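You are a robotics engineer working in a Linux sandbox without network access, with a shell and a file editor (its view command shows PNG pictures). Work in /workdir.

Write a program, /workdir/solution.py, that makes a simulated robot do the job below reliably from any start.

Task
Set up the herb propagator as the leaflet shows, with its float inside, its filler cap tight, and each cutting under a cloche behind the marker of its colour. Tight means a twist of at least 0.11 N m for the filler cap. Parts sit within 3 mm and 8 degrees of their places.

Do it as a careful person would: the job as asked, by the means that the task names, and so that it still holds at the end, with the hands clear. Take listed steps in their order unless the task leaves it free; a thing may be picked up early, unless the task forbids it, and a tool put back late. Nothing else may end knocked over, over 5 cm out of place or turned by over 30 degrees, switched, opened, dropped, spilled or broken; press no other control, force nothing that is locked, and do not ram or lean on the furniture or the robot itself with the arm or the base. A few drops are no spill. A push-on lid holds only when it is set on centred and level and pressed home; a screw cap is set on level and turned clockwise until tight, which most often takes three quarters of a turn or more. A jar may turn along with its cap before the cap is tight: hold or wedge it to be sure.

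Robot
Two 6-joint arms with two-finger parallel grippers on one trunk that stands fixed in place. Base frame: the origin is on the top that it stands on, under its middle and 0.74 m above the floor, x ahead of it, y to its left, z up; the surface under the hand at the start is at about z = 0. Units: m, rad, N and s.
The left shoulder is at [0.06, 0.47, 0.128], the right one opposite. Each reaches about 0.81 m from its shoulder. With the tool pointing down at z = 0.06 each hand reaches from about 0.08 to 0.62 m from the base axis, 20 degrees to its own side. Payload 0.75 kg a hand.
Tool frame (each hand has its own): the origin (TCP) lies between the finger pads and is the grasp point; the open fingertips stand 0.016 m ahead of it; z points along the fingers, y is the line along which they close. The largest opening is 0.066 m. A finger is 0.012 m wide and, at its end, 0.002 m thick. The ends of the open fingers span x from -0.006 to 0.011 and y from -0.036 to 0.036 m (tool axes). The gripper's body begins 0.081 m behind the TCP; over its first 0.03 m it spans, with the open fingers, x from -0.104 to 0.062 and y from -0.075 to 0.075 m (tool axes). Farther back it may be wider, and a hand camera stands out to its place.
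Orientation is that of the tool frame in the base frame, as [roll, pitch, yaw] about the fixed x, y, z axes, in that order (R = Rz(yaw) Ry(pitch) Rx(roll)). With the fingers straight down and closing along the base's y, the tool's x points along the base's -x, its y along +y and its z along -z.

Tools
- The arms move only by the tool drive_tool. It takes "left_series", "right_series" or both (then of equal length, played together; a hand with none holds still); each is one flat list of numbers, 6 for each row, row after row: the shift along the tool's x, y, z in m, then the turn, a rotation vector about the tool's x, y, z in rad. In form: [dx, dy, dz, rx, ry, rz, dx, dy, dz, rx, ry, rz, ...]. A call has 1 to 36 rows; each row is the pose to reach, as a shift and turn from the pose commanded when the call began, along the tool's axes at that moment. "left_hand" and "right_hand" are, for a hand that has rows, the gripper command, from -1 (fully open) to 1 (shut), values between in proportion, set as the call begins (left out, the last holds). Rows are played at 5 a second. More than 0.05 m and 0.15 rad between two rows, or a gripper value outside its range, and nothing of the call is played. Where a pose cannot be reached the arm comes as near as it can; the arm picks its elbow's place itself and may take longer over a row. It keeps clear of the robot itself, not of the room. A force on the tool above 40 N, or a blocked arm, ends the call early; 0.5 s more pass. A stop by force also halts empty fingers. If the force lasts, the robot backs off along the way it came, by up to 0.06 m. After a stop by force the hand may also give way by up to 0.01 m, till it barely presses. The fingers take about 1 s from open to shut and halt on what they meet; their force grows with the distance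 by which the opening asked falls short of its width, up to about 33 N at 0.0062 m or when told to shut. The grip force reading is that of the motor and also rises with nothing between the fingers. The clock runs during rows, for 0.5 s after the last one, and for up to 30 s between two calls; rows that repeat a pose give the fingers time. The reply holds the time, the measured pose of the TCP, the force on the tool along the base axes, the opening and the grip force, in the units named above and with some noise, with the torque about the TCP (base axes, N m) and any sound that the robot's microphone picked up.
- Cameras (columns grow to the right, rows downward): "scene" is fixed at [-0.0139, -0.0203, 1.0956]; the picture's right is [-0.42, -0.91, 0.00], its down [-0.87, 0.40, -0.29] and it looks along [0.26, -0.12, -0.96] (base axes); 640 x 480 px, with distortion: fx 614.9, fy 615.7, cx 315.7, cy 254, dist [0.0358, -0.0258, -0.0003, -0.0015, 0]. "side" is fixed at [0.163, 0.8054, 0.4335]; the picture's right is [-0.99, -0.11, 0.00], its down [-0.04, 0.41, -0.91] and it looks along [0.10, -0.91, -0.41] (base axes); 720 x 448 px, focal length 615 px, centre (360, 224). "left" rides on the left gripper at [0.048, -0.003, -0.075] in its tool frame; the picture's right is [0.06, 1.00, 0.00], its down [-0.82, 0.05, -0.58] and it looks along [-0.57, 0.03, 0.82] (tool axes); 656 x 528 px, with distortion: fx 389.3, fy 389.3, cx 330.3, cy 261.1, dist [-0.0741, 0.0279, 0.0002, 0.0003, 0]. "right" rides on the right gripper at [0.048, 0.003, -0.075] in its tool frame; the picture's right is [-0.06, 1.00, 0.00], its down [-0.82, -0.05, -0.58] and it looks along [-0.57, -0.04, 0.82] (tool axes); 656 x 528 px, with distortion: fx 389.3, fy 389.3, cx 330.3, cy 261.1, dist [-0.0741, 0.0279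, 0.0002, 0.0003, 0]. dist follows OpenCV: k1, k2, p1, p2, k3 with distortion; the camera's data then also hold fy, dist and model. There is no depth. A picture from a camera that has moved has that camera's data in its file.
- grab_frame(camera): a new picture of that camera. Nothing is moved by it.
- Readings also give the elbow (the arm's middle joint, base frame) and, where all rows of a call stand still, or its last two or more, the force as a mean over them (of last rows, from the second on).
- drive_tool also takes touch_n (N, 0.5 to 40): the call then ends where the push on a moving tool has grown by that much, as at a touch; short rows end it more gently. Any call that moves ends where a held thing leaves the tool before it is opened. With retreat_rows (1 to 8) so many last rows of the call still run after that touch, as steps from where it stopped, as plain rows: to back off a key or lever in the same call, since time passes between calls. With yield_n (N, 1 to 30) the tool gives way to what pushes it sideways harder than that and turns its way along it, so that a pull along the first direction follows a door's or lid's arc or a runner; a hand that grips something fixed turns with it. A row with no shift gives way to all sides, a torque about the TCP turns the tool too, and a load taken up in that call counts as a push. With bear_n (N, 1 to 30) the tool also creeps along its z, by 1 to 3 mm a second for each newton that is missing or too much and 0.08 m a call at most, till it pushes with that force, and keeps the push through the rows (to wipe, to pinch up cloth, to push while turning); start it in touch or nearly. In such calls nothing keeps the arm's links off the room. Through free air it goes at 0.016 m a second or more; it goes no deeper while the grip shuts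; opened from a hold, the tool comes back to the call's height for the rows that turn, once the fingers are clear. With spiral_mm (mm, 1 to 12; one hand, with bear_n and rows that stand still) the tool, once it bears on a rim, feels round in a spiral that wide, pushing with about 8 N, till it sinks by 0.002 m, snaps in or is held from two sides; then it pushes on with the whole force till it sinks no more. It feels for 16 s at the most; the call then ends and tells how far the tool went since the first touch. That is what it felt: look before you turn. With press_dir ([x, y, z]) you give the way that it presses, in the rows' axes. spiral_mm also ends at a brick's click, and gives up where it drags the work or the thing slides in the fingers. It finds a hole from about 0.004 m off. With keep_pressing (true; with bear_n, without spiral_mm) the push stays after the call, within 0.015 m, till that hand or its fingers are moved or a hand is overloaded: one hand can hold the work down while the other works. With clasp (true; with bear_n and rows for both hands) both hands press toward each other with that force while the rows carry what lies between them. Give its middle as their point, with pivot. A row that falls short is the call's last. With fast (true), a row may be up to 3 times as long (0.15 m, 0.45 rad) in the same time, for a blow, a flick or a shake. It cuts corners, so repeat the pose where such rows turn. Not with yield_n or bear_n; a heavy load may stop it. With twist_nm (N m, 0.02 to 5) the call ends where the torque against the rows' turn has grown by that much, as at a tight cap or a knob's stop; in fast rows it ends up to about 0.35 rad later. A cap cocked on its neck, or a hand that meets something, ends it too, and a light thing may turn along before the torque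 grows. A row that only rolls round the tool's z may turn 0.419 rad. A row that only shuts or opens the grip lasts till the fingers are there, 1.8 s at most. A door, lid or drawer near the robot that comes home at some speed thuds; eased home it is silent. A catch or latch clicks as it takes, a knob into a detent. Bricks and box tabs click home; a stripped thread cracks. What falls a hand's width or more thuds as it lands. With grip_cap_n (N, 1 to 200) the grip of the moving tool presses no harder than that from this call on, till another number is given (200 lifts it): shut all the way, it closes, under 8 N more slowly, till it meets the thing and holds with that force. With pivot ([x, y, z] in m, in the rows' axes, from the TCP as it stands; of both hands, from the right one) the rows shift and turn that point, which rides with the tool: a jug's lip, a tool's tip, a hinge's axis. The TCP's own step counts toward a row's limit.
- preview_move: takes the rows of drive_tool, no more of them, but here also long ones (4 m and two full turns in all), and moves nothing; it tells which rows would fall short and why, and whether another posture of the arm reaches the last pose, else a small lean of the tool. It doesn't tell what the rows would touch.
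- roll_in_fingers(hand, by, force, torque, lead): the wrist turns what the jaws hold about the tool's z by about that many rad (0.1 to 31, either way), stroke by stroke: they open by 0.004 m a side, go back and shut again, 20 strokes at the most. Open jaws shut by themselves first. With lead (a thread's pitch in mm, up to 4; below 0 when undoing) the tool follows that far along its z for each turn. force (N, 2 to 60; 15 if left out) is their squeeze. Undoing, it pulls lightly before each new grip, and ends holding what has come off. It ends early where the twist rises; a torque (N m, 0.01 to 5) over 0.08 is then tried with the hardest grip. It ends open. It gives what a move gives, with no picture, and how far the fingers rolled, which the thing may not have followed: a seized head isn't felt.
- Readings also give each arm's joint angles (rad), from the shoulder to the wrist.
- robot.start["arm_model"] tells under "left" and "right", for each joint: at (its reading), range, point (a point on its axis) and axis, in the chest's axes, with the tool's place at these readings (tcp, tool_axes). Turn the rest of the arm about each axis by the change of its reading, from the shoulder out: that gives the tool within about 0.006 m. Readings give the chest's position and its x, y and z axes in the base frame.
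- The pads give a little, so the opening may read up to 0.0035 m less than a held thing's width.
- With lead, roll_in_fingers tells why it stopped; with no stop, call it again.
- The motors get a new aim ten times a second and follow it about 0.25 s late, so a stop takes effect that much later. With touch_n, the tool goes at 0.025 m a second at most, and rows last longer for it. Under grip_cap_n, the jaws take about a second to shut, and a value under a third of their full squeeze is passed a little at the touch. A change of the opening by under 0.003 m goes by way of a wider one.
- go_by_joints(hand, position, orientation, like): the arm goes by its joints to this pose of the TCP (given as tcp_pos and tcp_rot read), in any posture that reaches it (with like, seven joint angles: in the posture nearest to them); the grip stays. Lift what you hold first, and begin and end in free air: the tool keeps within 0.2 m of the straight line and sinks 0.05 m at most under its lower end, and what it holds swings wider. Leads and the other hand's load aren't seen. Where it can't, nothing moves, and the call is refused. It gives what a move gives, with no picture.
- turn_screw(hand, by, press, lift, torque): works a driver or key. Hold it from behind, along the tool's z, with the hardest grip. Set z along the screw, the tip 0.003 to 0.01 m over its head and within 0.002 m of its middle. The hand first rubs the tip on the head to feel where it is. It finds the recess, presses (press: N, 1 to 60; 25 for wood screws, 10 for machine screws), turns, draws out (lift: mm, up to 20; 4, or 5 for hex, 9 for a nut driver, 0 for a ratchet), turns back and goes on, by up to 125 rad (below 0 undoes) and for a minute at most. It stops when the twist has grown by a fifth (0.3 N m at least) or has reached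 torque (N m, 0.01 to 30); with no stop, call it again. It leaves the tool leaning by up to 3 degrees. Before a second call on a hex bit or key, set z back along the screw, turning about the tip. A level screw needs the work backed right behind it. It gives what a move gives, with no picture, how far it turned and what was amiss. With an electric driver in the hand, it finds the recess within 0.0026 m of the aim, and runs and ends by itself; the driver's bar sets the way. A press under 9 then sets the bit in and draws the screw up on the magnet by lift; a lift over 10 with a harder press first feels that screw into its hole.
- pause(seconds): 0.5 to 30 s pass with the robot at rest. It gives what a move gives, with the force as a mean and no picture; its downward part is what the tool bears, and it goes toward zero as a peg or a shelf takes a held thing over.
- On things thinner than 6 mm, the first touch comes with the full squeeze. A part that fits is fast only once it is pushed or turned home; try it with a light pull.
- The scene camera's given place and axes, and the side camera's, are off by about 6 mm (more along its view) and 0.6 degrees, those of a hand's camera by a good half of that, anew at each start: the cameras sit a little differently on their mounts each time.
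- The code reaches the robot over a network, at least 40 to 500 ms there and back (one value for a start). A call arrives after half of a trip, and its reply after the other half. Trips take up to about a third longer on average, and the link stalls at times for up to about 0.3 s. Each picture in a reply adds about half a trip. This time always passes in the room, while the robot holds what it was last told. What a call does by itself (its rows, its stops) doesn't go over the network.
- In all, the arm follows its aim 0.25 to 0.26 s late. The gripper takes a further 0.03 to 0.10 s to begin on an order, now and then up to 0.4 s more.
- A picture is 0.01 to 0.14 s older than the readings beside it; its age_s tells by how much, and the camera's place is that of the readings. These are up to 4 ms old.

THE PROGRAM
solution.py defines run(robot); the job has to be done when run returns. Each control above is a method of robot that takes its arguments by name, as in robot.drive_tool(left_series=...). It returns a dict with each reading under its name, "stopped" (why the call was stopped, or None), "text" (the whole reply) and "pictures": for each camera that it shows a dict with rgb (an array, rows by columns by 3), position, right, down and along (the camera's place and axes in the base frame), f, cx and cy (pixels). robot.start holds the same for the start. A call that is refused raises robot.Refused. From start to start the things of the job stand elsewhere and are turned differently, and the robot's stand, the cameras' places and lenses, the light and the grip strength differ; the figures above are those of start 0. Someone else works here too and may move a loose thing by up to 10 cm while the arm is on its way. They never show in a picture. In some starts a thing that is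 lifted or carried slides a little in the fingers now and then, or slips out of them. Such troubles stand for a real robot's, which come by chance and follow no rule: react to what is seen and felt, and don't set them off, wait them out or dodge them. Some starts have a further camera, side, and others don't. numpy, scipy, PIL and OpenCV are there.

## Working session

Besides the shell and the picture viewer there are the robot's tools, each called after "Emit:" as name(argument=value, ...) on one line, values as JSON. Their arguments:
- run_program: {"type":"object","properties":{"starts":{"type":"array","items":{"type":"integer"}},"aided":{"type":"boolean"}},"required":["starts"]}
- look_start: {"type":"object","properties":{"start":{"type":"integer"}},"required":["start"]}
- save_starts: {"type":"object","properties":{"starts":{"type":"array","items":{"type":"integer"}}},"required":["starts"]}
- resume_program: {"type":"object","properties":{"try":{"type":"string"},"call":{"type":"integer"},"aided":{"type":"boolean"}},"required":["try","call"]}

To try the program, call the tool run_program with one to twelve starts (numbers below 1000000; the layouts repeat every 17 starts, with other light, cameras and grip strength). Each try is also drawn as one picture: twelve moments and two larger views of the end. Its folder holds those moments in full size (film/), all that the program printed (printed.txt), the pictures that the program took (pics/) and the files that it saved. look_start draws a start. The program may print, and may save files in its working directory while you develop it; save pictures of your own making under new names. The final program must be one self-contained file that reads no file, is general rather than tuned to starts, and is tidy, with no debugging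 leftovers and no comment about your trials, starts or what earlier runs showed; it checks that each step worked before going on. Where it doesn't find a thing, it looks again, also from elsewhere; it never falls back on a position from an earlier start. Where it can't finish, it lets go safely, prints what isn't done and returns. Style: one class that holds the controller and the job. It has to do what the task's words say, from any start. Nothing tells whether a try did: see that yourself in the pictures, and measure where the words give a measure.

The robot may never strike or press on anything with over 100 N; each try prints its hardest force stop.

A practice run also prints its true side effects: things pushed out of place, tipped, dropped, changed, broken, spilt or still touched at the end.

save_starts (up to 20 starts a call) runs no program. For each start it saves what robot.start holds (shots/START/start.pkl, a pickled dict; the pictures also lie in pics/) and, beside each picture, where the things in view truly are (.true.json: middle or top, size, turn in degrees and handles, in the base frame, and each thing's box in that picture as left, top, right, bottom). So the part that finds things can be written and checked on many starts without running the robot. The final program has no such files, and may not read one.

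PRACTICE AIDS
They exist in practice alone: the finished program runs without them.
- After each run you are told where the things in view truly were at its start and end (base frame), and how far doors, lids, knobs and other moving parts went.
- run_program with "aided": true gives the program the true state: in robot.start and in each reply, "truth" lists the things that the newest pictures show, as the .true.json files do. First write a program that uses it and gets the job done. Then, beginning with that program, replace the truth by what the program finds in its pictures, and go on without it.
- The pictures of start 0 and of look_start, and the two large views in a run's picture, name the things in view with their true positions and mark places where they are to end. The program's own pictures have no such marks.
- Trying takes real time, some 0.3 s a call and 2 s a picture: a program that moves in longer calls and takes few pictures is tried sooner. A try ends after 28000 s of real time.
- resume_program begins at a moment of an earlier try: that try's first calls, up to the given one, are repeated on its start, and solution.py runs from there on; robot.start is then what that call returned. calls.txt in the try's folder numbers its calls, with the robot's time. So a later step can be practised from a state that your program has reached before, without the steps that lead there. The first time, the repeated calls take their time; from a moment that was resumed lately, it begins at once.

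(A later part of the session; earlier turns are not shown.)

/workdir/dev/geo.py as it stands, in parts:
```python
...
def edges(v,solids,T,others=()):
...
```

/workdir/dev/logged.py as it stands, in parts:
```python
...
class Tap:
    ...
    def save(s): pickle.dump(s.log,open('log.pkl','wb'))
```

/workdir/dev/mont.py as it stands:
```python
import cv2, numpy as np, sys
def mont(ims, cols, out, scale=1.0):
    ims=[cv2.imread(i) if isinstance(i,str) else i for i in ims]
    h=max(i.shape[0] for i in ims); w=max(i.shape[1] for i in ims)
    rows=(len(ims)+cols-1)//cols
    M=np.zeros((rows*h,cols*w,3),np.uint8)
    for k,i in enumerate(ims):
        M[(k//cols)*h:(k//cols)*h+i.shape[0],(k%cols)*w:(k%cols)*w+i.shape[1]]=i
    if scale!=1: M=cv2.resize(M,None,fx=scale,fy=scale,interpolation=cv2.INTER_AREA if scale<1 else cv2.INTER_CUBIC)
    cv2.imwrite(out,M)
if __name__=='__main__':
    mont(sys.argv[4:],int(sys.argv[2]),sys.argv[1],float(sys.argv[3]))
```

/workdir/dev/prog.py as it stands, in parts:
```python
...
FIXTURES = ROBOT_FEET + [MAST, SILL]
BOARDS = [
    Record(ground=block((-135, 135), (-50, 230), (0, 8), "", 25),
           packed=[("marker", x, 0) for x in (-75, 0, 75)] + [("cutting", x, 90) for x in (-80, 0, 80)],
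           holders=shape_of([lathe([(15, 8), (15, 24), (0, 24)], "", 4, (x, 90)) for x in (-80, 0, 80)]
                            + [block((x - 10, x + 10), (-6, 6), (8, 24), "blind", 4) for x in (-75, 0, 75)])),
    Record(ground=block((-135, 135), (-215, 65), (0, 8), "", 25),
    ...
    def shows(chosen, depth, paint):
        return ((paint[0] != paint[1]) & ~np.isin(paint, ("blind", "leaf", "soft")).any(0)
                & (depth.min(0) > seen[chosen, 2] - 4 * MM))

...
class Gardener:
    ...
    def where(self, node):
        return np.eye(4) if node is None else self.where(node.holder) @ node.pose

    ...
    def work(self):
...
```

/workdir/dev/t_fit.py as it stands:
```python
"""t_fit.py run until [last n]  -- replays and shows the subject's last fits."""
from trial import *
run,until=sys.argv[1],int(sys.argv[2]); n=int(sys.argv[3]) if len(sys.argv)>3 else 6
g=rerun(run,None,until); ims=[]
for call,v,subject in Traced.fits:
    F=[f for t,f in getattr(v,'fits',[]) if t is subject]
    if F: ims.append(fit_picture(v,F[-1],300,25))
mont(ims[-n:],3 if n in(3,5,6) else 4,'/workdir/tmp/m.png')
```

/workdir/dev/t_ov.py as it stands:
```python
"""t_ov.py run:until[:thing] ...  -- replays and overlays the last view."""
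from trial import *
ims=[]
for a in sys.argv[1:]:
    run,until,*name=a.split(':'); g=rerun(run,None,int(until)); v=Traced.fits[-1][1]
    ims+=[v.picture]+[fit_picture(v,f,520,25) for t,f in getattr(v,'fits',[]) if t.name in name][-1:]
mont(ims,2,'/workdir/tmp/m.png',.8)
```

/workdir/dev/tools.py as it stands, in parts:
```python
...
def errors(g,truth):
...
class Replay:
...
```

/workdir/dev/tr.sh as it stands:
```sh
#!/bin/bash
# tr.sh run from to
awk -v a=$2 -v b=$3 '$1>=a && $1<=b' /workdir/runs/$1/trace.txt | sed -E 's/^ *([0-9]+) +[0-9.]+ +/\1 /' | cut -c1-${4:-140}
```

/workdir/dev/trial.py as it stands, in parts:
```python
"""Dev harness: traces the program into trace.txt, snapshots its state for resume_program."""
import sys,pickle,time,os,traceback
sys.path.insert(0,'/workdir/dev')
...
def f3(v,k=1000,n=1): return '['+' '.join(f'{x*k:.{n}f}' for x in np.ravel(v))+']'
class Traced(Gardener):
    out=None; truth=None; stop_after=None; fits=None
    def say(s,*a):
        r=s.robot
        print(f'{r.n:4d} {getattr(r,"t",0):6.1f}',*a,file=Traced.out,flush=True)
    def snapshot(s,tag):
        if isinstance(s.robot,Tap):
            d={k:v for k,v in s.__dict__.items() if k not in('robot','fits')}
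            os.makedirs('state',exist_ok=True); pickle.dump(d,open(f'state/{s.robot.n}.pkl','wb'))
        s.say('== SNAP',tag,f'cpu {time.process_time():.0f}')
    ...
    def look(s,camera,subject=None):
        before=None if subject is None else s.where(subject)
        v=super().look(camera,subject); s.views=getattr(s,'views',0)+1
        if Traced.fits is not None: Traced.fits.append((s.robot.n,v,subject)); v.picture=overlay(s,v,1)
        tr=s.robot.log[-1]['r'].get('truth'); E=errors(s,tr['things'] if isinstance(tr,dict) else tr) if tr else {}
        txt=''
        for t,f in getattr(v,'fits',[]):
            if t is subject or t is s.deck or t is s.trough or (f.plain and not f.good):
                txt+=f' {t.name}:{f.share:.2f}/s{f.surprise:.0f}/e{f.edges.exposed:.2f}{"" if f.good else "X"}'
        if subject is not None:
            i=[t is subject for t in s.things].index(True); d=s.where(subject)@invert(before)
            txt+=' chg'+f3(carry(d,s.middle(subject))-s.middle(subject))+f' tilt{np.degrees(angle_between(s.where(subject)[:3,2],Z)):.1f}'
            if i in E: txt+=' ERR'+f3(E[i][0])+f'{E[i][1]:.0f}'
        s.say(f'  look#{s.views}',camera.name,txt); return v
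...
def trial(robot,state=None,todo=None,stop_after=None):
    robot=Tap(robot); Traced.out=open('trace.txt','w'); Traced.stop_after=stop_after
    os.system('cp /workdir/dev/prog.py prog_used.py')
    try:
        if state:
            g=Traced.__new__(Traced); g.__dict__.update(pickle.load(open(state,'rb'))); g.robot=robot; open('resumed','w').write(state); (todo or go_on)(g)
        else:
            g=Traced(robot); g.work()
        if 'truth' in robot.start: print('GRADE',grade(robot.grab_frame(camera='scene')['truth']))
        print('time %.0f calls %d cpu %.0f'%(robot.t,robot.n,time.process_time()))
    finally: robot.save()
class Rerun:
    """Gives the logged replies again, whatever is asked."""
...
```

View /workdir/tmp/m.png

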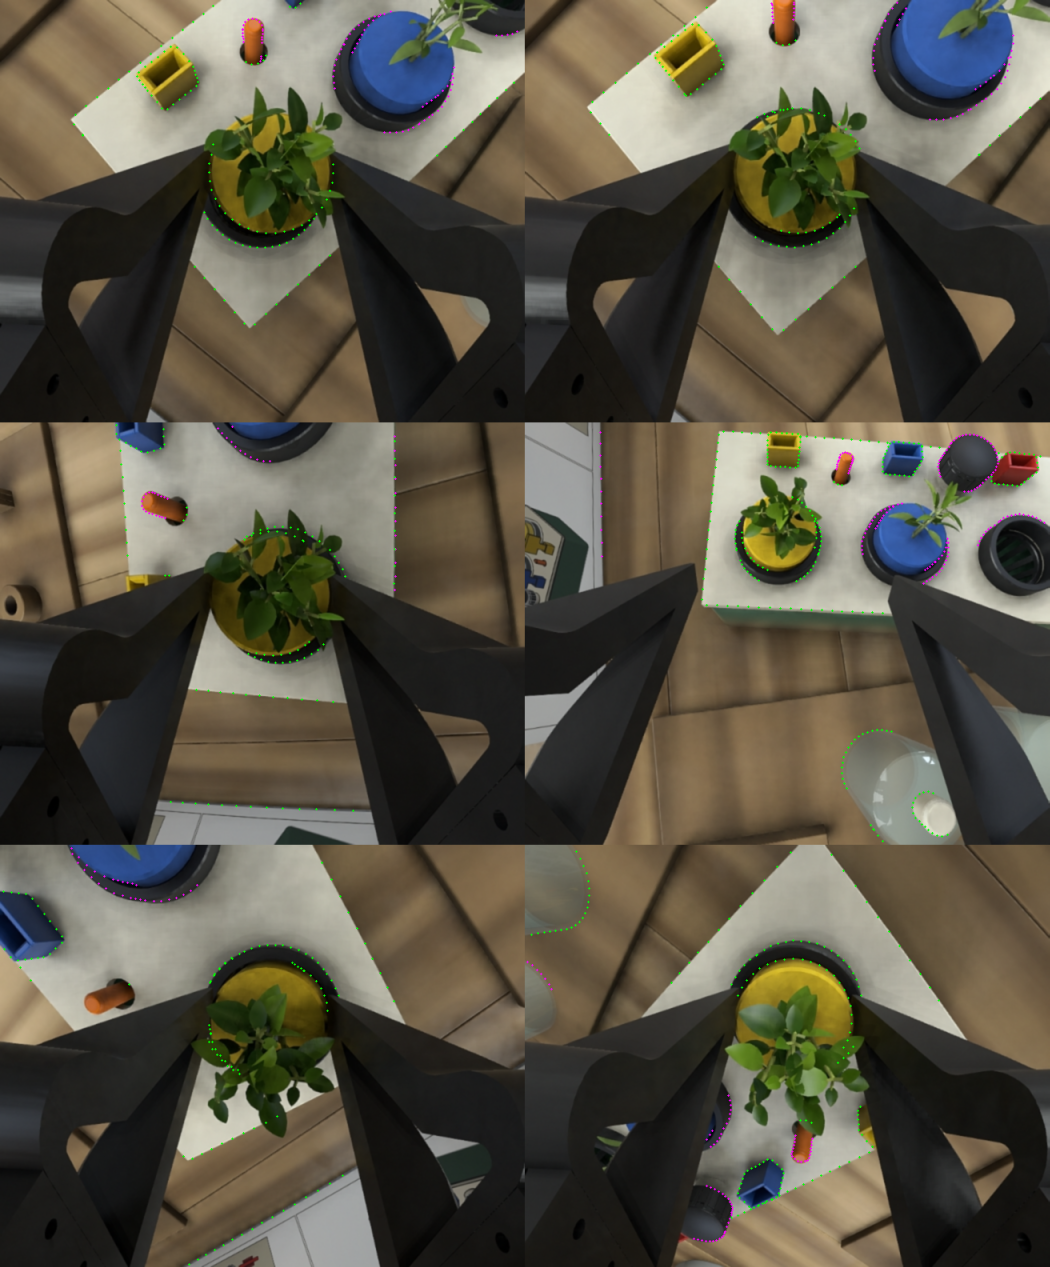

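```bash
cd /workdir/dev && cat tt.py; python tt.py 020_start2 "yellow cutting" 410 560 | awk 'NR%2==0' | head -40; ./tr.sh 020_start2 408 425 250; ./tr.sh 020_start2 540 612 140 | grep -v "step l" 
```

```text
"""tt.py run name from to -- true poses of a thing (in the deck's frame when near it) whenever they change."""
import sys,pickle,numpy as np
from tools import NAMES,turn,DEG
L=pickle.load(open(f'/workdir/runs/{sys.argv[1]}/log.pkl','rb')); name=sys.argv[2]; a,b=int(sys.argv[3]),int(sys.argv[4])
D=None; last=None
for n,e in enumerate(L[:b+1]):
    T=e['r'].get('truth')
    if not T or e['name'] not in('grab_frame','start'): continue
    T=T['things'] if isinstance(T,dict) else T
    D=next((x for x in T if x['name']=='pot deck'),D)
    if n<a: continue
    out=[]
    for x in T:
        if NAMES.get(x['name'])==name:
            d=np.array(x['centre'])*1e3; tag='abs'
            if D and name not in('deck',) and np.linalg.norm(d-np.array(D['centre'])*1e3)<150: d=turn('z',-D['yaw']*DEG)[:3,:3]@(d-np.array(D['centre'])*1e3); tag='rel'
            out.append(f"{tag}{np.round(d).astype(int).tolist()} tilt {x['tilt']} yaw {x['yaw']}")
    if out and out!=last: print(n,*out); last=out
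425 abs[309, -179, 74] tilt 7 yaw -68.0
434 rel[75, 19, 50] tilt 2 yaw -122.0
448 rel[75, 19, 21] tilt 3 yaw -122.0
456 rel[75, 20, 49] tilt 26 yaw -170.0
469 rel[74, 22, 24] tilt 26 yaw -170.0
491 rel[74, 24, 56] tilt 11 yaw 170.0
496 rel[76, 15, 48] tilt 10 yaw -151.0
510 rel[76, 17, 20] tilt 4 yaw -150.0
519 rel[78, 18, 49] tilt 7 yaw 113.0
534 rel[78, 17, 20] tilt 5 yaw 112.0
542 rel[76, 18, 49] tilt 1 yaw 151.0
556 rel[75, 18, 19] tilt 1 yaw 152.0
408 travel l [307 -138 102] w48.6
410 look#86 left  yellow cutting:0.88/s0/e1.00 chg[-0.0 0.2 0.0] tilt5.1 ERR[1.4 -2.4 -0.5]0
411 step l z68.3 miss [-2.1 0.1 -1.8] 0.1 F [-2.2 5.9 -0.5] w48.6 g0
412 step l z67.4 miss [-2.1 -0.1 -2.7] 0.3 F [-1.1 3.8 0.4] w48.6 g0
413 step l z68.5 miss [-0.0 1.6 -1.6] 0.5 F [1.3 -1.4 -0.9] w48.6 g0
414 step l z70.4 miss [1.6 -0.0 0.3] 0.5 F [-2.2 3.8 -0.3] w48.6 g0
415 step l z70.4 miss [0.4 0.6 0.3] 0.2 F [-2.2 4.9 -0.5] w48.6 g0
416 look#87 left  yellow cutting:0.83/s1/e1.00 chg[-0.1 0.3 0.0] tilt5.2 ERR[1.3 -2.1 -0.5]0
417 step l z69.1 miss [-0.3 -0.7 2.3] 0.5 F [-1.9 5.6 0.1] w48.6 g0
418 step l z64.6 miss [0.2 -0.2 0.2] 0.3 F [-1.3 5.9 1.4] w48.6 g0
419 step l z60.5 miss [-1.1 -0.4 -0.4] 0.5 F [-2.4 3.3 0.7] w48.6 g0
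420 step l z58.0 miss [-2.2 0.2 1.1] 0.4 F [-1.9 5.0 0.4] w48.6 g0
421 step l z53.2 miss [-0.3 0.6 -1.0] 0.0 F [-2.4 4.2 0.5] w48.6 g0
422 step l z48.1 miss [-0.8 1.1 -3.0] 0.6 F [-3.2 5.9 -0.1] w48.6 g0
422 advance left -1.6
423 fingers 0.0 -> 37.4 g16
424 step l z76.4 miss [-0.4 0.9 -1.8] 0.2 F [0.8 -0.9 -2.1] w37.4 g16
425 look#88 left  yellow cutting:0.61/s0/e1.00 yellow cutting:0.24/s2/e1.00X yellow cutting:0.32/s1/e0.88X yellow cutting:0.21/s1/e1.00X yellow cutting:0.42/s1/e0.84X yellow cutting:0.41/s1/e0.84X yellow cutting:0.45/s0/e0.79 yellow cutting:0.40/s0/e
540 look#110 left  deck:0.90/s1/e0.32 yellow cutting:0.61/s0/e0.88 yellow cutting:0.21/s1/e0.84X yellow cutting:0.40/s1/e0.83X yellow cuttin
542 look#111 left  deck:0.85/s1/e0.25 yellow cutting:0.79/s0/e0.97 chg[-0.0 -0.2 0.1] tilt0.6 ERR[0.8 -0.8 -1.0]-0
545 advance left 0.2
546 look#112 left  deck:0.96/s2/e0.26 yellow cutting:0.83/s0/e0.97 chg[-0.1 0.1 -0.1] tilt0.2 ERR[1.7 -1.2 -0.7]-1
555 advance left 0.1
556 look#113 left  deck:0.93/s1/e0.26 yellow cutting:0.67/s0/e0.50 chg[0.1 0.0 0.0] tilt0.2 ERR[1.3 -1.3 -1.1]-1
557 fingers 47.3 -> 47.1 g0
559 look#114 left  deck:1.00/s1/e0.35 yellow cutting:0.78/s0/e0.60 chg[0.2 0.4 -0.0] tilt0.2 ERR[1.5 -0.9 -1.2]0
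560 travel l [393 153 171] w66.1
561 look#115 left  deck:0.77/s0/e0.53 yellow cutting:1.00/s0/e0.49 chg[-0.1 -0.1 -0.0] tilt0.5 ERR[1.4 -0.9 -1.2]0
561 VERIFY yellow cutting True [74.2 18.6 -15.4] rot [-0.6 0.2 -117.8]
561 == SNAP put the red cutting in cpu 90
563 PLAN red cutting right (0, 40, 0) 1.9 seat [328 -258 47]
564 travel l [303 548 248] w66.1
565 travel r [281 -242 94] w49.7
567 look#116 right  red cutting:0.87/s2/e1.00 chg[0.3 1.8 0.1] tilt0.8 ERR[1.3 -2.3 -0.2]1
568 step r z69.5 miss [-1.7 -2.3 -0.1] 0.4 F [-1.0 0.7 0.9] w49.7 g0
569 step r z67.7 miss [-0.5 -1.2 -1.9] 0.5 F [-1.2 -1.6 0.3] w49.7 g0
570 step r z69.1 miss [-0.6 1.2 -0.5] 0.5 F [-0.2 0.4 -1.6] w49.7 g0
571 step r z69.7 miss [-1.4 1.3 0.1] 0.3 F [0.0 0.5 -1.7] w49.7 g0
572 step r z69.0 miss [-0.6 -2.1 -0.6] 0.3 F [-0.6 0.9 0.6] w49.7 g0
573 look#117 right  red cutting:0.90/s0/e1.00 chg[0.0 0.1 -0.2] tilt0.5 ERR[1.4 -2.2 -0.5]0
574 step r z70.0 miss [-1.6 -0.5 0.8] 0.2 F [-0.8 -1.7 -0.7] w49.7 g0
575 step r z68.7 miss [-1.1 0.5 -0.6] 0.3 F [-1.6 -2.3 0.5] w49.7 g0
576 step r z68.0 miss [-1.3 0.3 -1.3] 0.3 F [0.6 3.3 -1.8] w49.7 g0
577 step r z69.5 miss [0.3 -0.6 0.3] 0.2 F [0.6 2.6 -0.8] w49.7 g0
578 step r z65.7 miss [1.1 -1.3 -0.3] 0.3 F [-0.9 -0.6 0.9] w49.7 g0
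579 step r z63.1 miss [1.6 -0.5 1.6] 0.2 F [0.5 0.7 1.6] w49.7 g0
580 step r z57.2 miss [0.9 -1.7 -1.0] 0.2 F [0.5 1.1 2.2] w49.7 g0
581 step r z52.2 miss [0.3 -0.4 -1.1] 0.5 F [-1.1 -1.5 0.4] w49.7 g0
582 step r z51.3 miss [0.0 1.4 0.5] 0.3 F [0.4 1.1 0.8] w49.7 g0
582 advance left 0.6
583 fingers 0.0 -> 37.2 g15
584 step r z79.7 miss [-1.1 0.2 -0.8] 0.4 F [0.7 -0.1 -1.9] w37.2 g15
585 look#118 right  red cutting:0.73/s0/e1.00 chg[-0.1 -0.0 -0.1] tilt0.7 ERR[1.5 -2.1 -1.4]1
586 travel r [218 171 142] w37.2
588 look#119 right  deck:1.00/s1/e0.20 red cutting:0.73/s0/e1.00 chg[-0.1 -0.1 -0.3] tilt0.4 ERR[2.5 -1.5 -0.8]0
589 step r z119.5 miss [-0.1 -1.7 -5.7] 0.7 F [-0.6 0.7 0.7] w37.2 g16
590 step r z120.6 miss [-0.3 -0.7 -4.7] 0.5 F [0.1 1.0 -2.0] w37.2 g16
591 step r z121.7 miss [1.2 -1.0 -3.5] 0.2 F [-0.1 -1.0 -1.0] w37.2 g16
592 step r z122.8 miss [0.2 -0.8 -2.4] 0.2 F [0.1 -4.7 -2.0] w37.2 g16
593 step r z124.2 miss [-0.3 -0.3 -1.0] 0.2 F [-0.1 -4.4 -1.5] w37.2 g16
594 look#120 right  deck:1.00/s0/e0.17 red cutting:0.68/s0/e1.00 chg[0.0 -0.0 0.1] tilt0.1 ERR[1.7 -1.5 -0.9]-1
595 step r z116.4 miss [-1.3 -1.1 -3.4] 0.3 F [-0.1 1.4 0.9] w37.2 g16
596 step r z106.2 miss [-2.8 -1.7 -5.8] 0.4 F [-0.3 2.0 2.2] w37.2 g16
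596 advance left -4.0
597 look#121 right  deck:1.00/s2/e0.18 red cutting:0.68/s0/e1.00 chg[-0.0 0.1 0.2] tilt0.3 ERR[2.1 -1.7 -0.9]-1
598 step r z108.2 miss [0.7 -2.0 -1.0] 0.3 F [0.1 0.0 0.1] w37.2 g16
599 step r z106.0 miss [0.5 -1.4 -3.2] 0.4 F [-0.5 -3.0 0.8] w37.2 g15
600 step r z112.3 miss [-1.4 1.2 3.1] 0.2 F [0.2 -0.7 -1.3] w37.2 g16
601 step r z112.5 miss [-1.2 1.5 3.3] 0.3 F [0.6 5.8 -0.3] w37.2 g16
602 step r z109.9 miss [-0.3 0.5 0.7] 0.2 F [0.8 6.2 -0.2] w37.2 g16
603 step r z104.4 miss [-0.4 -0.8 -1.0] 0.2 F [0.1 -0.4 1.9] w37.2 g16
604 step r z98.1 miss [-2.0 0.3 -1.8] 0.3 F [-0.7 -1.2 0.1] w37.2 g15
605 step r z94.5 miss [-2.0 0.7 0.8] 0.5 F [1.2 6.7 2.4] w37.5 g16
606 step r z94.4 miss [0.7 -0.5 0.7] 0.3 F [-0.4 -4.7 0.7] w37.5 g16
606 advance left 0.6
607 look#122 right  deck:1.00/s1/e0.16 red cutting:0.41/s0/e1.00X red cutting:0.39/s2/e0.73X red cutting:0.49/s1/e0.83 red cutting:0.75/s1/e
607 TROUBLE Setback: the red cutting doesn't go into its place.
607 == SNAP put the red cutting in cpu 95
610 step r z133.6 miss [0.1 -1.0 -4.0] 0.4 F [0.7 1.5 -1.5] w37.5 g16
610 PLAN red cutting right HELD 3.2 seat [225 175 129]
611 travel r [222 170 135] w37.5
```

```bash
cd /workdir && sed -n 1,185p src/c_vision.py; cd dev; python t_ov.py "020_start2:448:yellow cutting" "020_start2:607:red cutting" 2>&1 | tail -5
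```

```text
# ---------------------------------------------------------------- pictures

def likeness(rgb, paint):
    """How much each pixel looks like a paint rather than like the wooden table."""
    r, g, b = np.moveaxis(rgb, -1, 0)
    top = np.maximum(np.maximum(r, g), b) + 8
    if paint == "white":
        low = np.minimum(np.minimum(r, g), b)
        return low / 255 * ramp(low / top, 0.35, 0.8)
    if paint in ("glass", "paper"):
        return ramp((r - b) / top, 0.55, 0.05) * ramp(top, 35, 80) * ramp((g - r) / top, 0.22, 0.1)
    if paint == "black":
        return ramp(np.log(top), 5.4, 3.9) * ramp((r - b) / top, 0.55, 0.12) * ramp((g - r) / top, 0.25, 0.08)
    if paint == "red":
        return ramp((r - g) / top, 0.28, 0.55) * ramp((g - b) / top, 0.28, 0.14)
    if paint == "blue":
        return ramp((b - r) / top, 0.1, 0.4) * ramp((b - g) / top, 0.0, 0.12)
    if paint == "yellow":
        return ramp((2 * g - b - r) / top, 0.1, 0.35) * ramp((g - r) / top, 0.08, 0.01)
    if paint == "orange":
        return ramp((r - b) / top, 0.45, 0.75) * ramp((g - b) / top, 0.1, 0.2) * ramp((r - g) / top, 0.1, 0.4)
    if paint == "green":
        return ramp((g - r) / top, -0.06, 0.14) * ramp((b - g) / top, 0.12, 0.02)
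    if paint == "leaf":
        return ramp((g - r) / top, -0.06, 0.06) * ramp((g - b) / top, 0.05, 0.2)
    if paint == "warm":
        return np.clip(5 * (r - g) / top, -0.7, 0.7)
    if paint == "bright":
        return np.log(top) / 1.5
    if paint == "rim":
        return likeness(rgb, "green") + np.log(top) / 1.5
    return np.zeros_like(r)


def view_of(picture):
    axes = Rotation.from_matrix(np.c_[picture["right"], picture["down"], picture["along"]])
    return Record(rgb=cv2.GaussianBlur(np.asarray(picture["rgb"], np.float32), (0, 0), 0.7), maps={},
                  size=np.array(np.shape(picture["rgb"])[1::-1]), f=picture["f"],
                  focal=np.array([picture["f"], picture.get("fy", picture["f"])]),
                  centre=np.array([picture["cx"], picture["cy"]]) - 0.5,
                  lens=picture.get("dist", np.zeros(5)),
                  pose=from_twist(np.r_[picture["position"], axes.as_rotvec()]))


def paint_map(view, paint):
    if paint not in view.maps:
        view.maps[paint] = likeness(view.rgb, paint).astype(np.float32)
    return view.maps[paint]


def spots_of(points):
    return points[..., :2] / np.maximum(points[..., 2:], 1e-3)


def pixels(view, spots):
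    x, y = spots[..., 0], spots[..., 1]
    k1, k2, p1, p2, k3 = view.lens
    square = np.minimum(x * x + y * y, 2.0)
    gain = 1 + square * (k1 + square * (k2 + square * k3))
    skew = np.clip(2 * (p1 * y + p2 * x), -0.1, 0.1)
    bent = np.stack([x * (gain + skew) + p2 * square, y * (gain + skew) + p1 * square], -1)
    return bent * view.focal + view.centre


def sample(image, at):
    return cv2.remap(image, at.astype(np.float32), None, cv2.INTER_LINEAR, borderMode=cv2.BORDER_REPLICATE)


def in_frame(view, at, margin=3):
    return ((at > margin) & (at < view.size - 1 - margin)).all(-1)


def uncovered(view, bodies, paints):
    """A picture that is 0 where the bodies' solids of these paints show, and 1 elsewhere."""
    mask = np.ones(view.size[::-1], np.uint8)
    for shape, pose in bodies:
        for solid in (solid for solid in shape.solids if solid.paint in paints):
            points = carry(pose, solid.skin)
            points = points[points[:, 2] > 0.01]
            if len(points) > 3:
                cv2.fillConvexPoly(mask, cv2.convexHull(pixels(view, spots_of(points)).astype(np.int32)), 0)
    mask[[0, -1]] = mask[:, [0, -1]] = 0
    return cv2.erode(mask, np.ones((5, 5), np.uint8)).astype(np.float32)


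def visible_edges(view, shape, pose, others):
    """The points of a shape's contour at which the picture should change from one paint to another."""
    points, tangents = joined([contour(solid, invert(pose)[:3, 3]) for solid in shape.solids])
    seen, tangents = carry(pose, points), tangents @ pose[:3, :3].T
    spots = spots_of(seen)
    along = tangents[:, :2] - spots * tangents[:, 2:]
    normals = unit(along[:, ::-1] * [1, -1])

    def sides(bodies, chosen):
        nudge = normals[chosen] * 0.2 / view.f
        found = cast(bodies, np.r_[spots[chosen] - nudge, spots[chosen] + nudge])
        return [column.reshape(2, -1) for column in found]

    def shows(chosen, depth, paint):
        return ((paint[0] != paint[1]) & ~np.isin(paint, ("blind", "leaf", "soft")).any(0)
                & (depth.min(0) > seen[chosen, 2] - 4 * MM))

    chosen = np.flatnonzero((seen[:, 2] > 0.02) & (norm(along, axis=1) > 0.25))
    depth, paint = sides([(shape, pose)], chosen)
    keep = shows(chosen, depth, paint)
    whole = max(keep.sum(), 1)
    keep &= in_frame(view, pixels(view, spots[chosen]))
    chosen, depth, paint = chosen[keep], depth[:, keep], paint[:, keep]
    other_depth, other_paint = sides(others, chosen)
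    other_paint[(other_paint == "blind") & (other_depth > seen[chosen, 2] + 0.02)] = ""
    other_paint[other_paint == "rim"] = "green"
    other_depth += 2 * MM
    depth, paint = np.minimum(depth, other_depth), np.where(other_depth < depth, other_paint, paint)
    paint[(paint == "white") & (paint[::-1] == "glass")] = "warm"
    keep = shows(chosen, depth, paint)
    chosen = chosen[keep]
    return Record(points=points[chosen], spots=spots[chosen], normals=normals[chosen], paints=paint[:, keep],
                  exposed=len(chosen) / whole)


def sidedness(view, edges, at):
    """For each edge, how much more the pixels in its row of `at` look like its first side than its second."""
    signs = {paint: (edges.paints[0] == paint) * 1.0 - (edges.paints[1] == paint) for paint in np.unique(edges.paints)}
    return sum(sign[:, None] * sample(paint_map(view, paint), at) for paint, sign in signs.items())


def slide_edges(view, edges, pose, reach):
    """Shifts a pose by up to `reach` pixels so as to set most edges on a fitting change of colour."""
    seen = carry(pose, edges.points)
    steps = np.linspace(-reach, reach, min(2 * int(reach) + 1, 35))
    shifts = np.array(list(itertools.product(steps, steps)))
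    votes = 0
    for across in np.array([1.2, 1.5 + reach / 12]) / view.f:
        first, second = [sidedness(view, edges, pixels(view, spots_of(seen) + edges.normals * side)[:, None] + shifts)
                         for side in (-across, across)]
        votes = votes + np.clip(first - second, -0.1, 0.3).mean(0)
    votes *= 1 - 0.15 * (shifts ** 2).sum(1) / reach ** 2
    return votes.max(), shift(*shifts[votes.argmax()] * seen[:, 2].mean() / view.f) @ pose


def find_edges(view, edges, reach):
    """How many pixels along its normal each edge shows in the picture, and whether it does."""
    steps = np.arange(-reach - 3.0, reach + 4)
    at = pixels(view, edges.spots[:, None] + edges.normals[:, None] * steps[:, None] / view.f)
    fitting = sidedness(view, edges, at)
    contrast = (fitting[:, :-6] + fitting[:, 1:-5] - fitting[:, 5:-1] - fitting[:, 6:]) / 2
    colours = sample(view.rgb, at)
    slope = norm(colours[:, 3:-1] - colours[:, 1:-3], axis=2)
    before, here, after, steps = slope[:, :-2], slope[:, 1:-1], slope[:, 2:], steps[3:-3]
    score = np.minimum(contrast, 0.6) * np.sqrt(np.minimum(here, 60))
    score *= (here >= before) & (here > after) & (here > 4) & (contrast > 0.06)
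    score *= np.exp(-0.5 * (steps / (0.7 * reach + 0.5)) ** 2)
    best = np.arange(len(score)), score.argmax(1)
    bend = np.minimum(before[best] - 2 * here[best] + after[best], -1e-6)
    return steps[best[1]] + 0.5 * (before[best] - after[best]) / bend, score[best] > 0


def snap_outline(view, shape, pose, expected, prior, others, reach):
    """Moves a shape from a pose before the camera until its edges lie on the picture's nearby ones."""
    for span in [span for span in (16, 10, 6, 4) if span <= reach] + [3, 3]:
        edges = visible_edges(view, shape, pose, others)
        if len(edges.points) < 12:
            return None
        offset, found = find_edges(view, edges, span)
        target = (edges.spots * edges.normals).sum(1) + offset / view.f
        for scale in np.array([2, 2, 1, 1]) * max(span / 5, 0.7):
            seen = carry(pose, edges.points)
            level = (spots_of(seen) * edges.normals).sum(1)
            miss = (target - level) * view.f
            pull = (np.c_[edges.normals, -level] / seen[:, 2:] * view.f) @ pose[:3, :3]
            slopes = np.c_[pull, np.cross(edges.points, pull)]
            weight = found / (1 + (miss / scale) ** 2) ** 2 / (2 * scale) ** 2
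            information = slopes.T @ (slopes * weight[:, None])
            push = slopes.T @ (weight * miss) - prior @ between(expected, pose)
            pose = pose @ from_twist(np.linalg.solve(information + prior, push))
    change = between(expected, pose)
    matched = found & (np.abs(miss) < max(1.2, 0.5 * MM * view.f / seen[:, 2].mean()))
    return Record(pose=pose, information=information, evidence=(information + prior) @ change, edges=edges,
                  surprise=change @ prior @ change, matched=matched, share=matched.mean())


def fit_outline(view, shape, expected, spread, others, guess=None):
    """Fits a shape that is expected at a pose with a covariance; None if too little of it is in sight."""
    reaches = [4]
    if guess is None:
```

View /workdir/tmp/m.png

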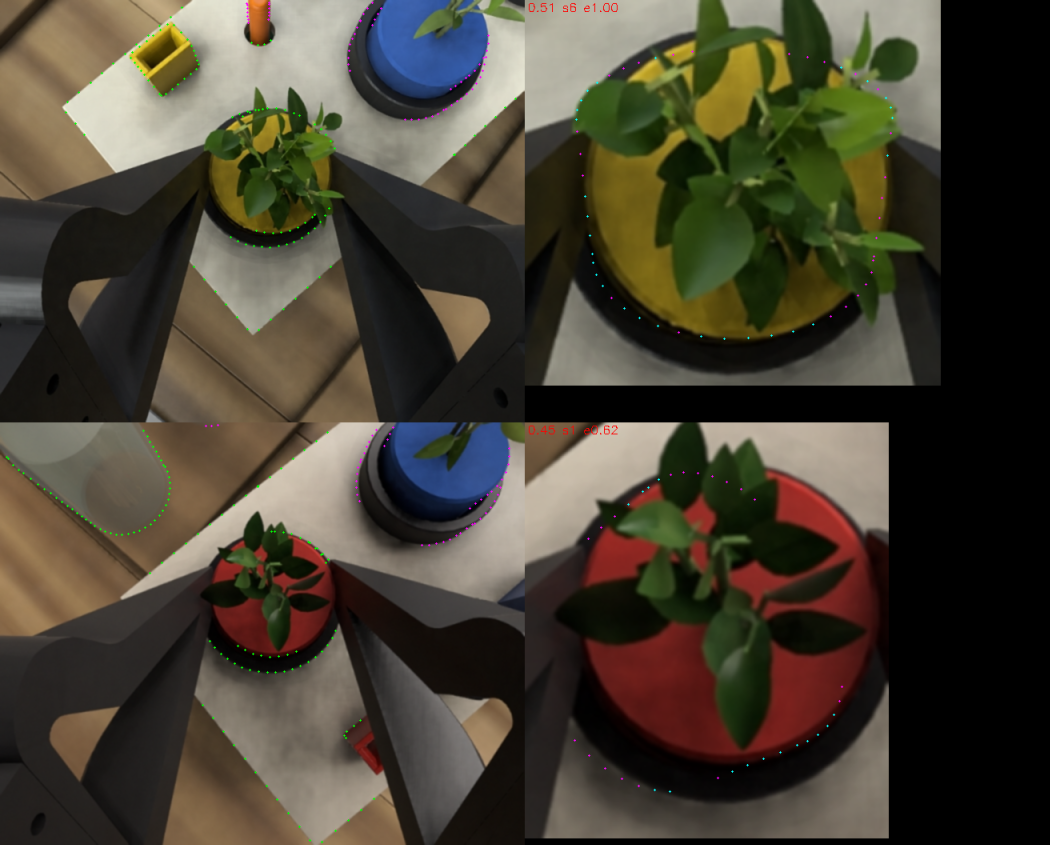

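```bash
cd /workdir && df -h . | tail -1; du -sh runs; cat dev/tools.py | head -70; cat dev/logged.py; sed -n 185,215p src/c_vision.py
```

```text
/dev/vda        252G  3.9G   78G   5% /
1.8G	runs
import sys,pickle,json,glob,time,cv2,numpy as np
sys.path.insert(0,'/workdir/dev')
import os,importlib.util
if os.environ.get('PROG'):
    _s=importlib.util.spec_from_file_location('prog',f"/workdir/runs/{os.environ['PROG']}/prog_used.py"); sys.modules['prog']=importlib.util.module_from_spec(_s); _s.loader.exec_module(sys.modules['prog'])
import prog
from prog import *
from mont import mont
np.set_printoptions(precision=3,suppress=True,linewidth=170)
NAMES={'stoneware trough':'trough','level float':'float','pot deck':'deck','net pot':'pot','basil cutting':'red cutting','sage cutting':'blue cutting','oregano cutting':'yellow cutting',
 'basil marker':'red marker','sage marker':'blue marker','oregano marker':'yellow marker','cloche':'cloche','filler cap':'cap'}
def truth_of(layout):
    out=[]
    for n in (layout%17,layout%17+17):
        for f in glob.glob(f'/workdir/shots/{n}/pics/*.true.json'):
            for x in json.load(open(f))['things']:
                if not any(o['name']==x['name'] and norm(np.subtract(o['centre'],x['centre']))<0.03 for o in out): out.append(x)
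    return out
def truth_start(n):
    out=[]
    for f in glob.glob(f'/workdir/shots/{n}/pics/*.true.json'):
        for x in json.load(open(f))['things']:
            if not any(o['name']==x['name'] and norm(np.subtract(o['centre'],x['centre']))<0.03 for o in out): out.append(x)
    return out
def errors(g,truth):
    res={}
    for i,t in enumerate(g.things):
        if not t.found: continue
        c=[x for x in truth if NAMES.get(x['name'])==t.name]
        if c:
            x=min(c,key=lambda x:norm(g.middle(t)-x['centre'])); P=g.where(t)
            res[i]=(g.middle(t)-x['centre']-(P[:3,2]*.0065 if t.kind=='deck' else 0), np.degrees(angle_between(P[:3,2],Z))-x['tilt'], (np.degrees(np.arctan2(P[1,0],P[0,0]))-x['yaw']+180)%360-180)
    return res
def overlay(g,view,scale=2,rgb=None):
    im=np.ascontiguousarray((view.rgb if rgb is None else rgb)[:,:,::-1].astype(np.uint8)); im=cv2.resize(im,None,fx=scale,fy=scale,interpolation=cv2.INTER_CUBIC)
    for t in g.things:
        if not t.found: continue
        pose=g.relative(view.camera,t)[0]
        if carry(pose,t.shape.middle)[2]<0.02: continue
        e=visible_edges(view,t.shape,pose,g.bodies(view.camera,[t]))
        col=(0,255,0) if any(t is s for s in getattr(view,'seen',[])) else (255,0,255)
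        for p in pixels(view,e.spots): cv2.circle(im,tuple(int(round(v)) for v in (p+.5)*scale-.5),1,col,-1)
    return im
def load_log(run):
    run=run if run.startswith('/') else f'/workdir/runs/{run}'
    L=pickle.load(open(run+'/log.pkl','rb'))
    files=[f for f in sorted(glob.glob(run+'/pics/*.png'),key=lambda f:int(f.split('/')[-1].split('_')[0])) if not f.split('/')[-1].startswith('000_')]
    k=0
    for e in L:
        for c,p in e['r']['pictures'].items():
            if e['name']=='start': p['file']=f'{run}/pics/000_{c}.png'
            else: p['file']=files[k] if k<len(files) else None; k+=1
    return L
def with_rgb(r):
    return {**r,'pictures':{c:{**p,'rgb':cv2.imread(p['file'])[:,:,::-1]} for c,p in r['pictures'].items()}}
class Replay:
    def __init__(s,run): s.L=load_log(run); s.start=with_rgb(s.L[0]['r'])
    def grab_frame(s,camera): return with_rgb(s.cur['r'])
    def frames(s,g):
        for e in s.L[1:]:
            if e['name']=='grab_frame':
                s.cur=e; c=e['kw']['camera']
                yield g.scene if c=='scene' else g.arms[c=='right'].camera
            elif 'left_tcp_pos' in e['r']:
                for a in g.arms: g.read_arm(a,e['r'])
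SURVEYS=['009_start0']+[f'010_start{n}' for n in (1,2,3,5,7,8,10,11,12,13,15,16)]
def fit_picture(view,fit,size=500,pad=15):
    seen=carry(fit.pose,fit.edges.points); P=pixels(view,spots_of(seen))
    lo=np.maximum(P.min(0)-pad,0).astype(int); hi=np.minimum(P.max(0)+pad,view.size).astype(int); k=size/(hi-lo).max()
    im=cv2.resize(np.ascontiguousarray(view.rgb[lo[1]:hi[1],lo[0]:hi[0],::-1]).astype(np.uint8),None,fx=k,fy=k,interpolation=cv2.INTER_CUBIC)
import sys,pickle,time,copy,os
sys.path.insert(0,'/workdir/dev')
import numpy as np
class Tap:
    """Logs all robot calls (pictures without pixels: those are in pics/)."""
    def __init__(s,robot):
        s._r=robot; s.start=robot.start; s.Refused=robot.Refused; s.log=[]; s.truth={}; s.n=0
        s._rec('start',{},robot.start)
    def _rec(s,name,kw,r):
        q=dict(r); q['pictures']={c:{k:v for k,v in p.items() if k!='rgb'} for c,p in (r.get('pictures') or {}).items()}
        s.log.append(dict(name=name,kw=kw,r=q))
        if 't' in r: s.t=r['t']
    def __getattr__(s,name):
        f=getattr(s._r,name)
        def g(**kw):
            r=f(**kw); s.n+=1; s._rec(name,kw,r); return r
        return g
    def save(s): pickle.dump(s.log,open('log.pkl','wb'))
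    if guess is None:
        middle = carry(expected, shape.middle)
        lever, scale = adjoint(invert(shift(*middle)) @ expected), view.f / max(middle[2], 0.06)
        variances = np.diag(lever @ spread @ lever.T)
        slack, swing = scale * np.sqrt([9 * variances[:2].max(), 4 * variances[3:].max() * shape.radius ** 2])
        guess, edges = expected, visible_edges(view, shape, expected, others)
        if len(edges.points) < 12:
            return None
        if slack > 3:
            spin = 2 * np.sqrt(spread[5, 5])
            count = min(int(spin * shape.radius * scale / 3), 7)
            poses = [expected @ shift(*shape.middle) @ turn("z", spin * i / max(count, 1)) @ shift(*-shape.middle)
                     for i in range(-count, count + 1)]
            guess = max((slide_edges(view, edges, pose, min(slack, 70)) for pose in poses), key=first_of)[1]
        if swing > 2:
            reaches.append(4 + swing)
    fits = [snap_outline(view, shape, guess, expected, np.linalg.inv(spread), others, reach) for reach in reaches]
    return max(filter(None, fits), key=lambda fit: fit.share - 0.005 * fit.surprise, default=None)


def fit_noise(view, fit, flaw):
    """The covariance that blur, glare and flaws of the model leave in a fitted pose."""
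    middle = fit.edges.points.mean(0)
    sight = middle - invert(fit.pose)[:3, 3]
    size = 2 * norm(fit.edges.points - middle, axis=1).mean()
    flaw = (0.3 * norm(sight) / view.f + flaw) / fit.share ** 2
    noise = np.diag(np.repeat([flaw, flaw / size + 0.001], 3) ** 2)
    noise[:3, :3] += np.outer(sight, sight) * (flaw / size) ** 2
    lever = adjoint(shift(*middle))
    return lever @ noise @ lever.T
```

```bash
cd /workdir/dev && python - <<'EOF'
s=open('trial.py').read()
s=s.replace("""        before=None if subject is None else s.where(subject)
""","""        before=None if subject is None else s.where(subject)
        ix=lambda n:None if n is None else [n is m for m in s.nodes].index(True)
        K=('pose','offsets','joints','opening','found','confirmed','installed','carried','well_votes','slopes')
        Traced.dumps[s.robot.n+1]=dict(cam=ix(camera),subject=ix(subject),cov=s.covariance.copy(),fix=[p for _,p in s.fixtures],nodes=[dict({k:copy.copy(getattr(n,k)) for k in K if hasattr(n,k)},holder=ix(n.holder),load=ix(getattr(n,'load',None))) for n in s.nodes])
""")
s=s.replace("out=None; truth=None;","dumps={}; out=None; truth=None;").replace("import sys,pickle,time,os,traceback","import sys,pickle,time,os,traceback,copy")
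s=s.replace("    finally: robot.save()","    finally: robot.save(); pickle.dump(Traced.dumps,open('looks.pkl','wb'))")
s+='''
def looks(run,pick=lambda n,name:True):
    """Gives (call, controller, camera, subject, truth) before each recorded look, with the present code."""
    r=Replay(run); g=Traced(r); D=pickle.load(open(f'/workdir/runs/{run}/looks.pkl','rb')); Traced.out=open('/workdir/tmp/trace.txt','w')
    for n,d in D.items():
        subject=None if d['subject'] is None else g.nodes[d['subject']]
        if n>=len(r.L) or not pick(n,subject.name if subject else ''): continue
        for node,v in zip(g.nodes,d['nodes']):
            node.__dict__.update({k:copy.copy(x) for k,x in v.items() if k!='load'}); node.holder=None if v['holder'] is None else g.nodes[v['holder']]
            if hasattr(node,'offsets'): node.load=None if v['load'] is None else g.nodes[v['load']]
        g.covariance=d['cov'].copy(); g.fixtures=list(zip(FIXTURES+[b.holders for b in BOARDS],d['fix']))
        r.cur=r.L[n]; r.log=[r.L[n]]; r.n=n; T=r.L[n]['r'].get('truth')
        yield n,g,g.nodes[d['cam']],subject,(T['things'] if isinstance(T,dict) else T)
'''
open('trial.py','w').write(s)
open('mklooks.py','w').write('''from trial import *
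run=os.environ['PROG']; r=Rerun(run); Traced.out=open('/workdir/tmp/trace_%s.txt'%run,'w'); g=Traced(r)
try: g.work()
except KeyboardInterrupt: pass
pickle.dump(Traced.dumps,open(f'/workdir/runs/{run}/looks.pkl','wb')); print(run,len(Traced.dumps),r.n)
''')
open('t_looks.py','w').write('''"""t_looks.py kind run... -- re-evaluates the looks at a kind of thing; prints those with large errors."""
from trial import *
kind=sys.argv[1]; S=[]
for run in sys.argv[2:]:
    for n,g,cam,sub,T in looks(run,lambda n,name:kind in name and name):
        v=g.look(cam,sub); i=[t is sub for t in g.things].index(True); E=errors(g,T) if T else {}
        F=[f for t,f in getattr(v,'fits',[]) if t is sub]
        if F: S.append((F[0].share,F[0].edges.exposed,len(F)>1,abs(E[i][1]) if i in E else 0))
        if F and (len(F)>1 or i in E and abs(E[i][1])>5):
            print(run,n,sub.name,'held' if hasattr(sub.holder,'offsets') else '',' '.join(f'{f.share:.2f}/e{f.edges.exposed:.2f}' for f in F[:1]+sorted(F[1:],key=lambda f:-f.share)[:3]),'shown' if v.shows(sub) else 'NOT',f3(E[i][0])+' %.0f'%E[i][1] if i in E else '')
S=np.array(S); print(len(S),'share',np.percentile(S[:,0],[5,25,50]),'exp',np.percentile(S[:,1],[5,25,50]),'hunts',S[:,2].sum(),'tilt err',np.percentile(S[:,3],[50,90]))
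''')
EOF
(PROG=020_start2 python mklooks.py &  PROG=020_start11 python mklooks.py; wait); python t_looks.py cutting 020_start2 020_start11
```

```text
020_start2 185 912
020_start11 202 892
020_start2 425 yellow cutting held 0.61/e1.00 0.79/e0.92 0.59/e1.00 0.57/e1.00 shown [1.1 -2.2 0.5] -2
020_start2 428 yellow cutting held 0.62/e1.00 0.70/e0.79 0.68/e1.00 0.64/e0.79 shown [1.4 -1.7 -0.7] -2
020_start2 434 yellow cutting held 0.58/e1.00 0.76/e0.78 0.75/e0.92 0.65/e0.84 shown [1.6 -1.8 -0.2] -1
020_start2 439 yellow cutting held 0.58/e1.00 0.74/e0.85 0.72/e1.00 0.67/e0.78 shown [0.8 -1.4 0.3] 2
020_start2 448 yellow cutting held 0.64/e1.00 0.84/e0.70 0.76/e0.59 0.76/e0.77 shown [3.4 -2.3 -0.9] 20
020_start2 454 yellow cutting held 0.74/e0.79 shown [2.1 -3.4 -0.3] -24
020_start2 456 yellow cutting held 0.74/e0.79 shown [1.8 -2.9 -0.0] -25
020_start2 460 yellow cutting held 0.74/e0.79 shown [1.9 -2.5 0.0] -26
020_start2 469 yellow cutting held 0.71/e0.59 shown [2.4 -3.2 -0.5] -26
020_start2 472 yellow cutting  0.25/e0.48 0.84/e0.84 0.83/e0.56 0.74/e0.82 shown [-2.0 -1.7 3.1] 2
020_start2 474 yellow cutting  0.35/e0.72 0.71/e0.72 0.62/e0.70 0.60/e1.00 shown [2.3 1.2 1.4] 8
020_start2 479 yellow cutting  0.65/e0.79 shown [2.5 1.2 1.1] 7
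020_start2 481 yellow cutting  0.71/e0.61 shown [2.5 1.3 1.3] 6
020_start2 491 yellow cutting held 0.47/e1.00 0.77/e1.00 0.75/e1.00 0.72/e0.91 shown [3.2 1.3 -0.1] 7
020_start2 494 yellow cutting held 0.67/e1.00 shown [1.7 1.7 1.0] -10
020_start2 496 yellow cutting held 0.65/e1.00 shown [1.3 2.1 1.4] -10
020_start2 500 yellow cutting held 0.70/e1.00 shown [1.2 2.0 1.5] -10
020_start2 510 yellow cutting held 0.36/e0.54 0.83/e0.61 0.63/e0.86 0.62/e0.55 shown [1.5 0.9 -0.8] 14
020_start2 516 yellow cutting held 0.56/e0.90 0.81/e0.75 0.80/e0.93 0.71/e0.74 shown [-0.8 -0.7 -1.4] 4
020_start2 519 yellow cutting held 0.71/e0.89 shown [-1.3 -1.0 -1.1] -7
020_start2 523 yellow cutting held 0.68/e0.89 shown [-1.3 -0.6 -0.5] -7
020_start2 534 yellow cutting held 0.38/e0.43 0.83/e0.88 0.72/e0.58 0.71/e0.50 shown [2.6 0.4 -1.7] 12
020_start2 540 yellow cutting held 0.61/e0.88 0.86/e0.97 0.84/e1.00 0.78/e1.00 shown [1.1 -1.1 -1.9] -1
020_start2 607 red cutting held 0.41/e1.00 0.88/e0.62 0.77/e0.63 0.75/e0.70 shown [0.7 -0.4 -1.2] 16
020_start2 613 red cutting held 0.86/e0.96 shown [0.5 -0.5 -2.2] -12
020_start2 615 red cutting held 0.83/e1.00 shown [0.5 -1.1 -2.2] -12
020_start2 621 red cutting held 0.77/e1.00 shown [0.5 -0.8 -2.9] -11
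020_start2 631 red cutting held 0.75/e0.91 shown [1.1 -1.1 -2.3] -11
020_start2 634 red cutting  0.19/e0.52 0.89/e0.51 0.81/e0.50 0.78/e0.82 shown [2.4 -1.1 -1.7] 5
020_start11 582 red cutting held 0.27/e1.00 0.92/e0.95 0.90/e0.95 0.87/e0.95 shown [-1.0 -0.4 0.9] 0
82 share [0.359 0.679 0.78 ] exp [0.485 0.602 1.   ] hunts 15.0 tilt err [ 0.831 11.989]
```

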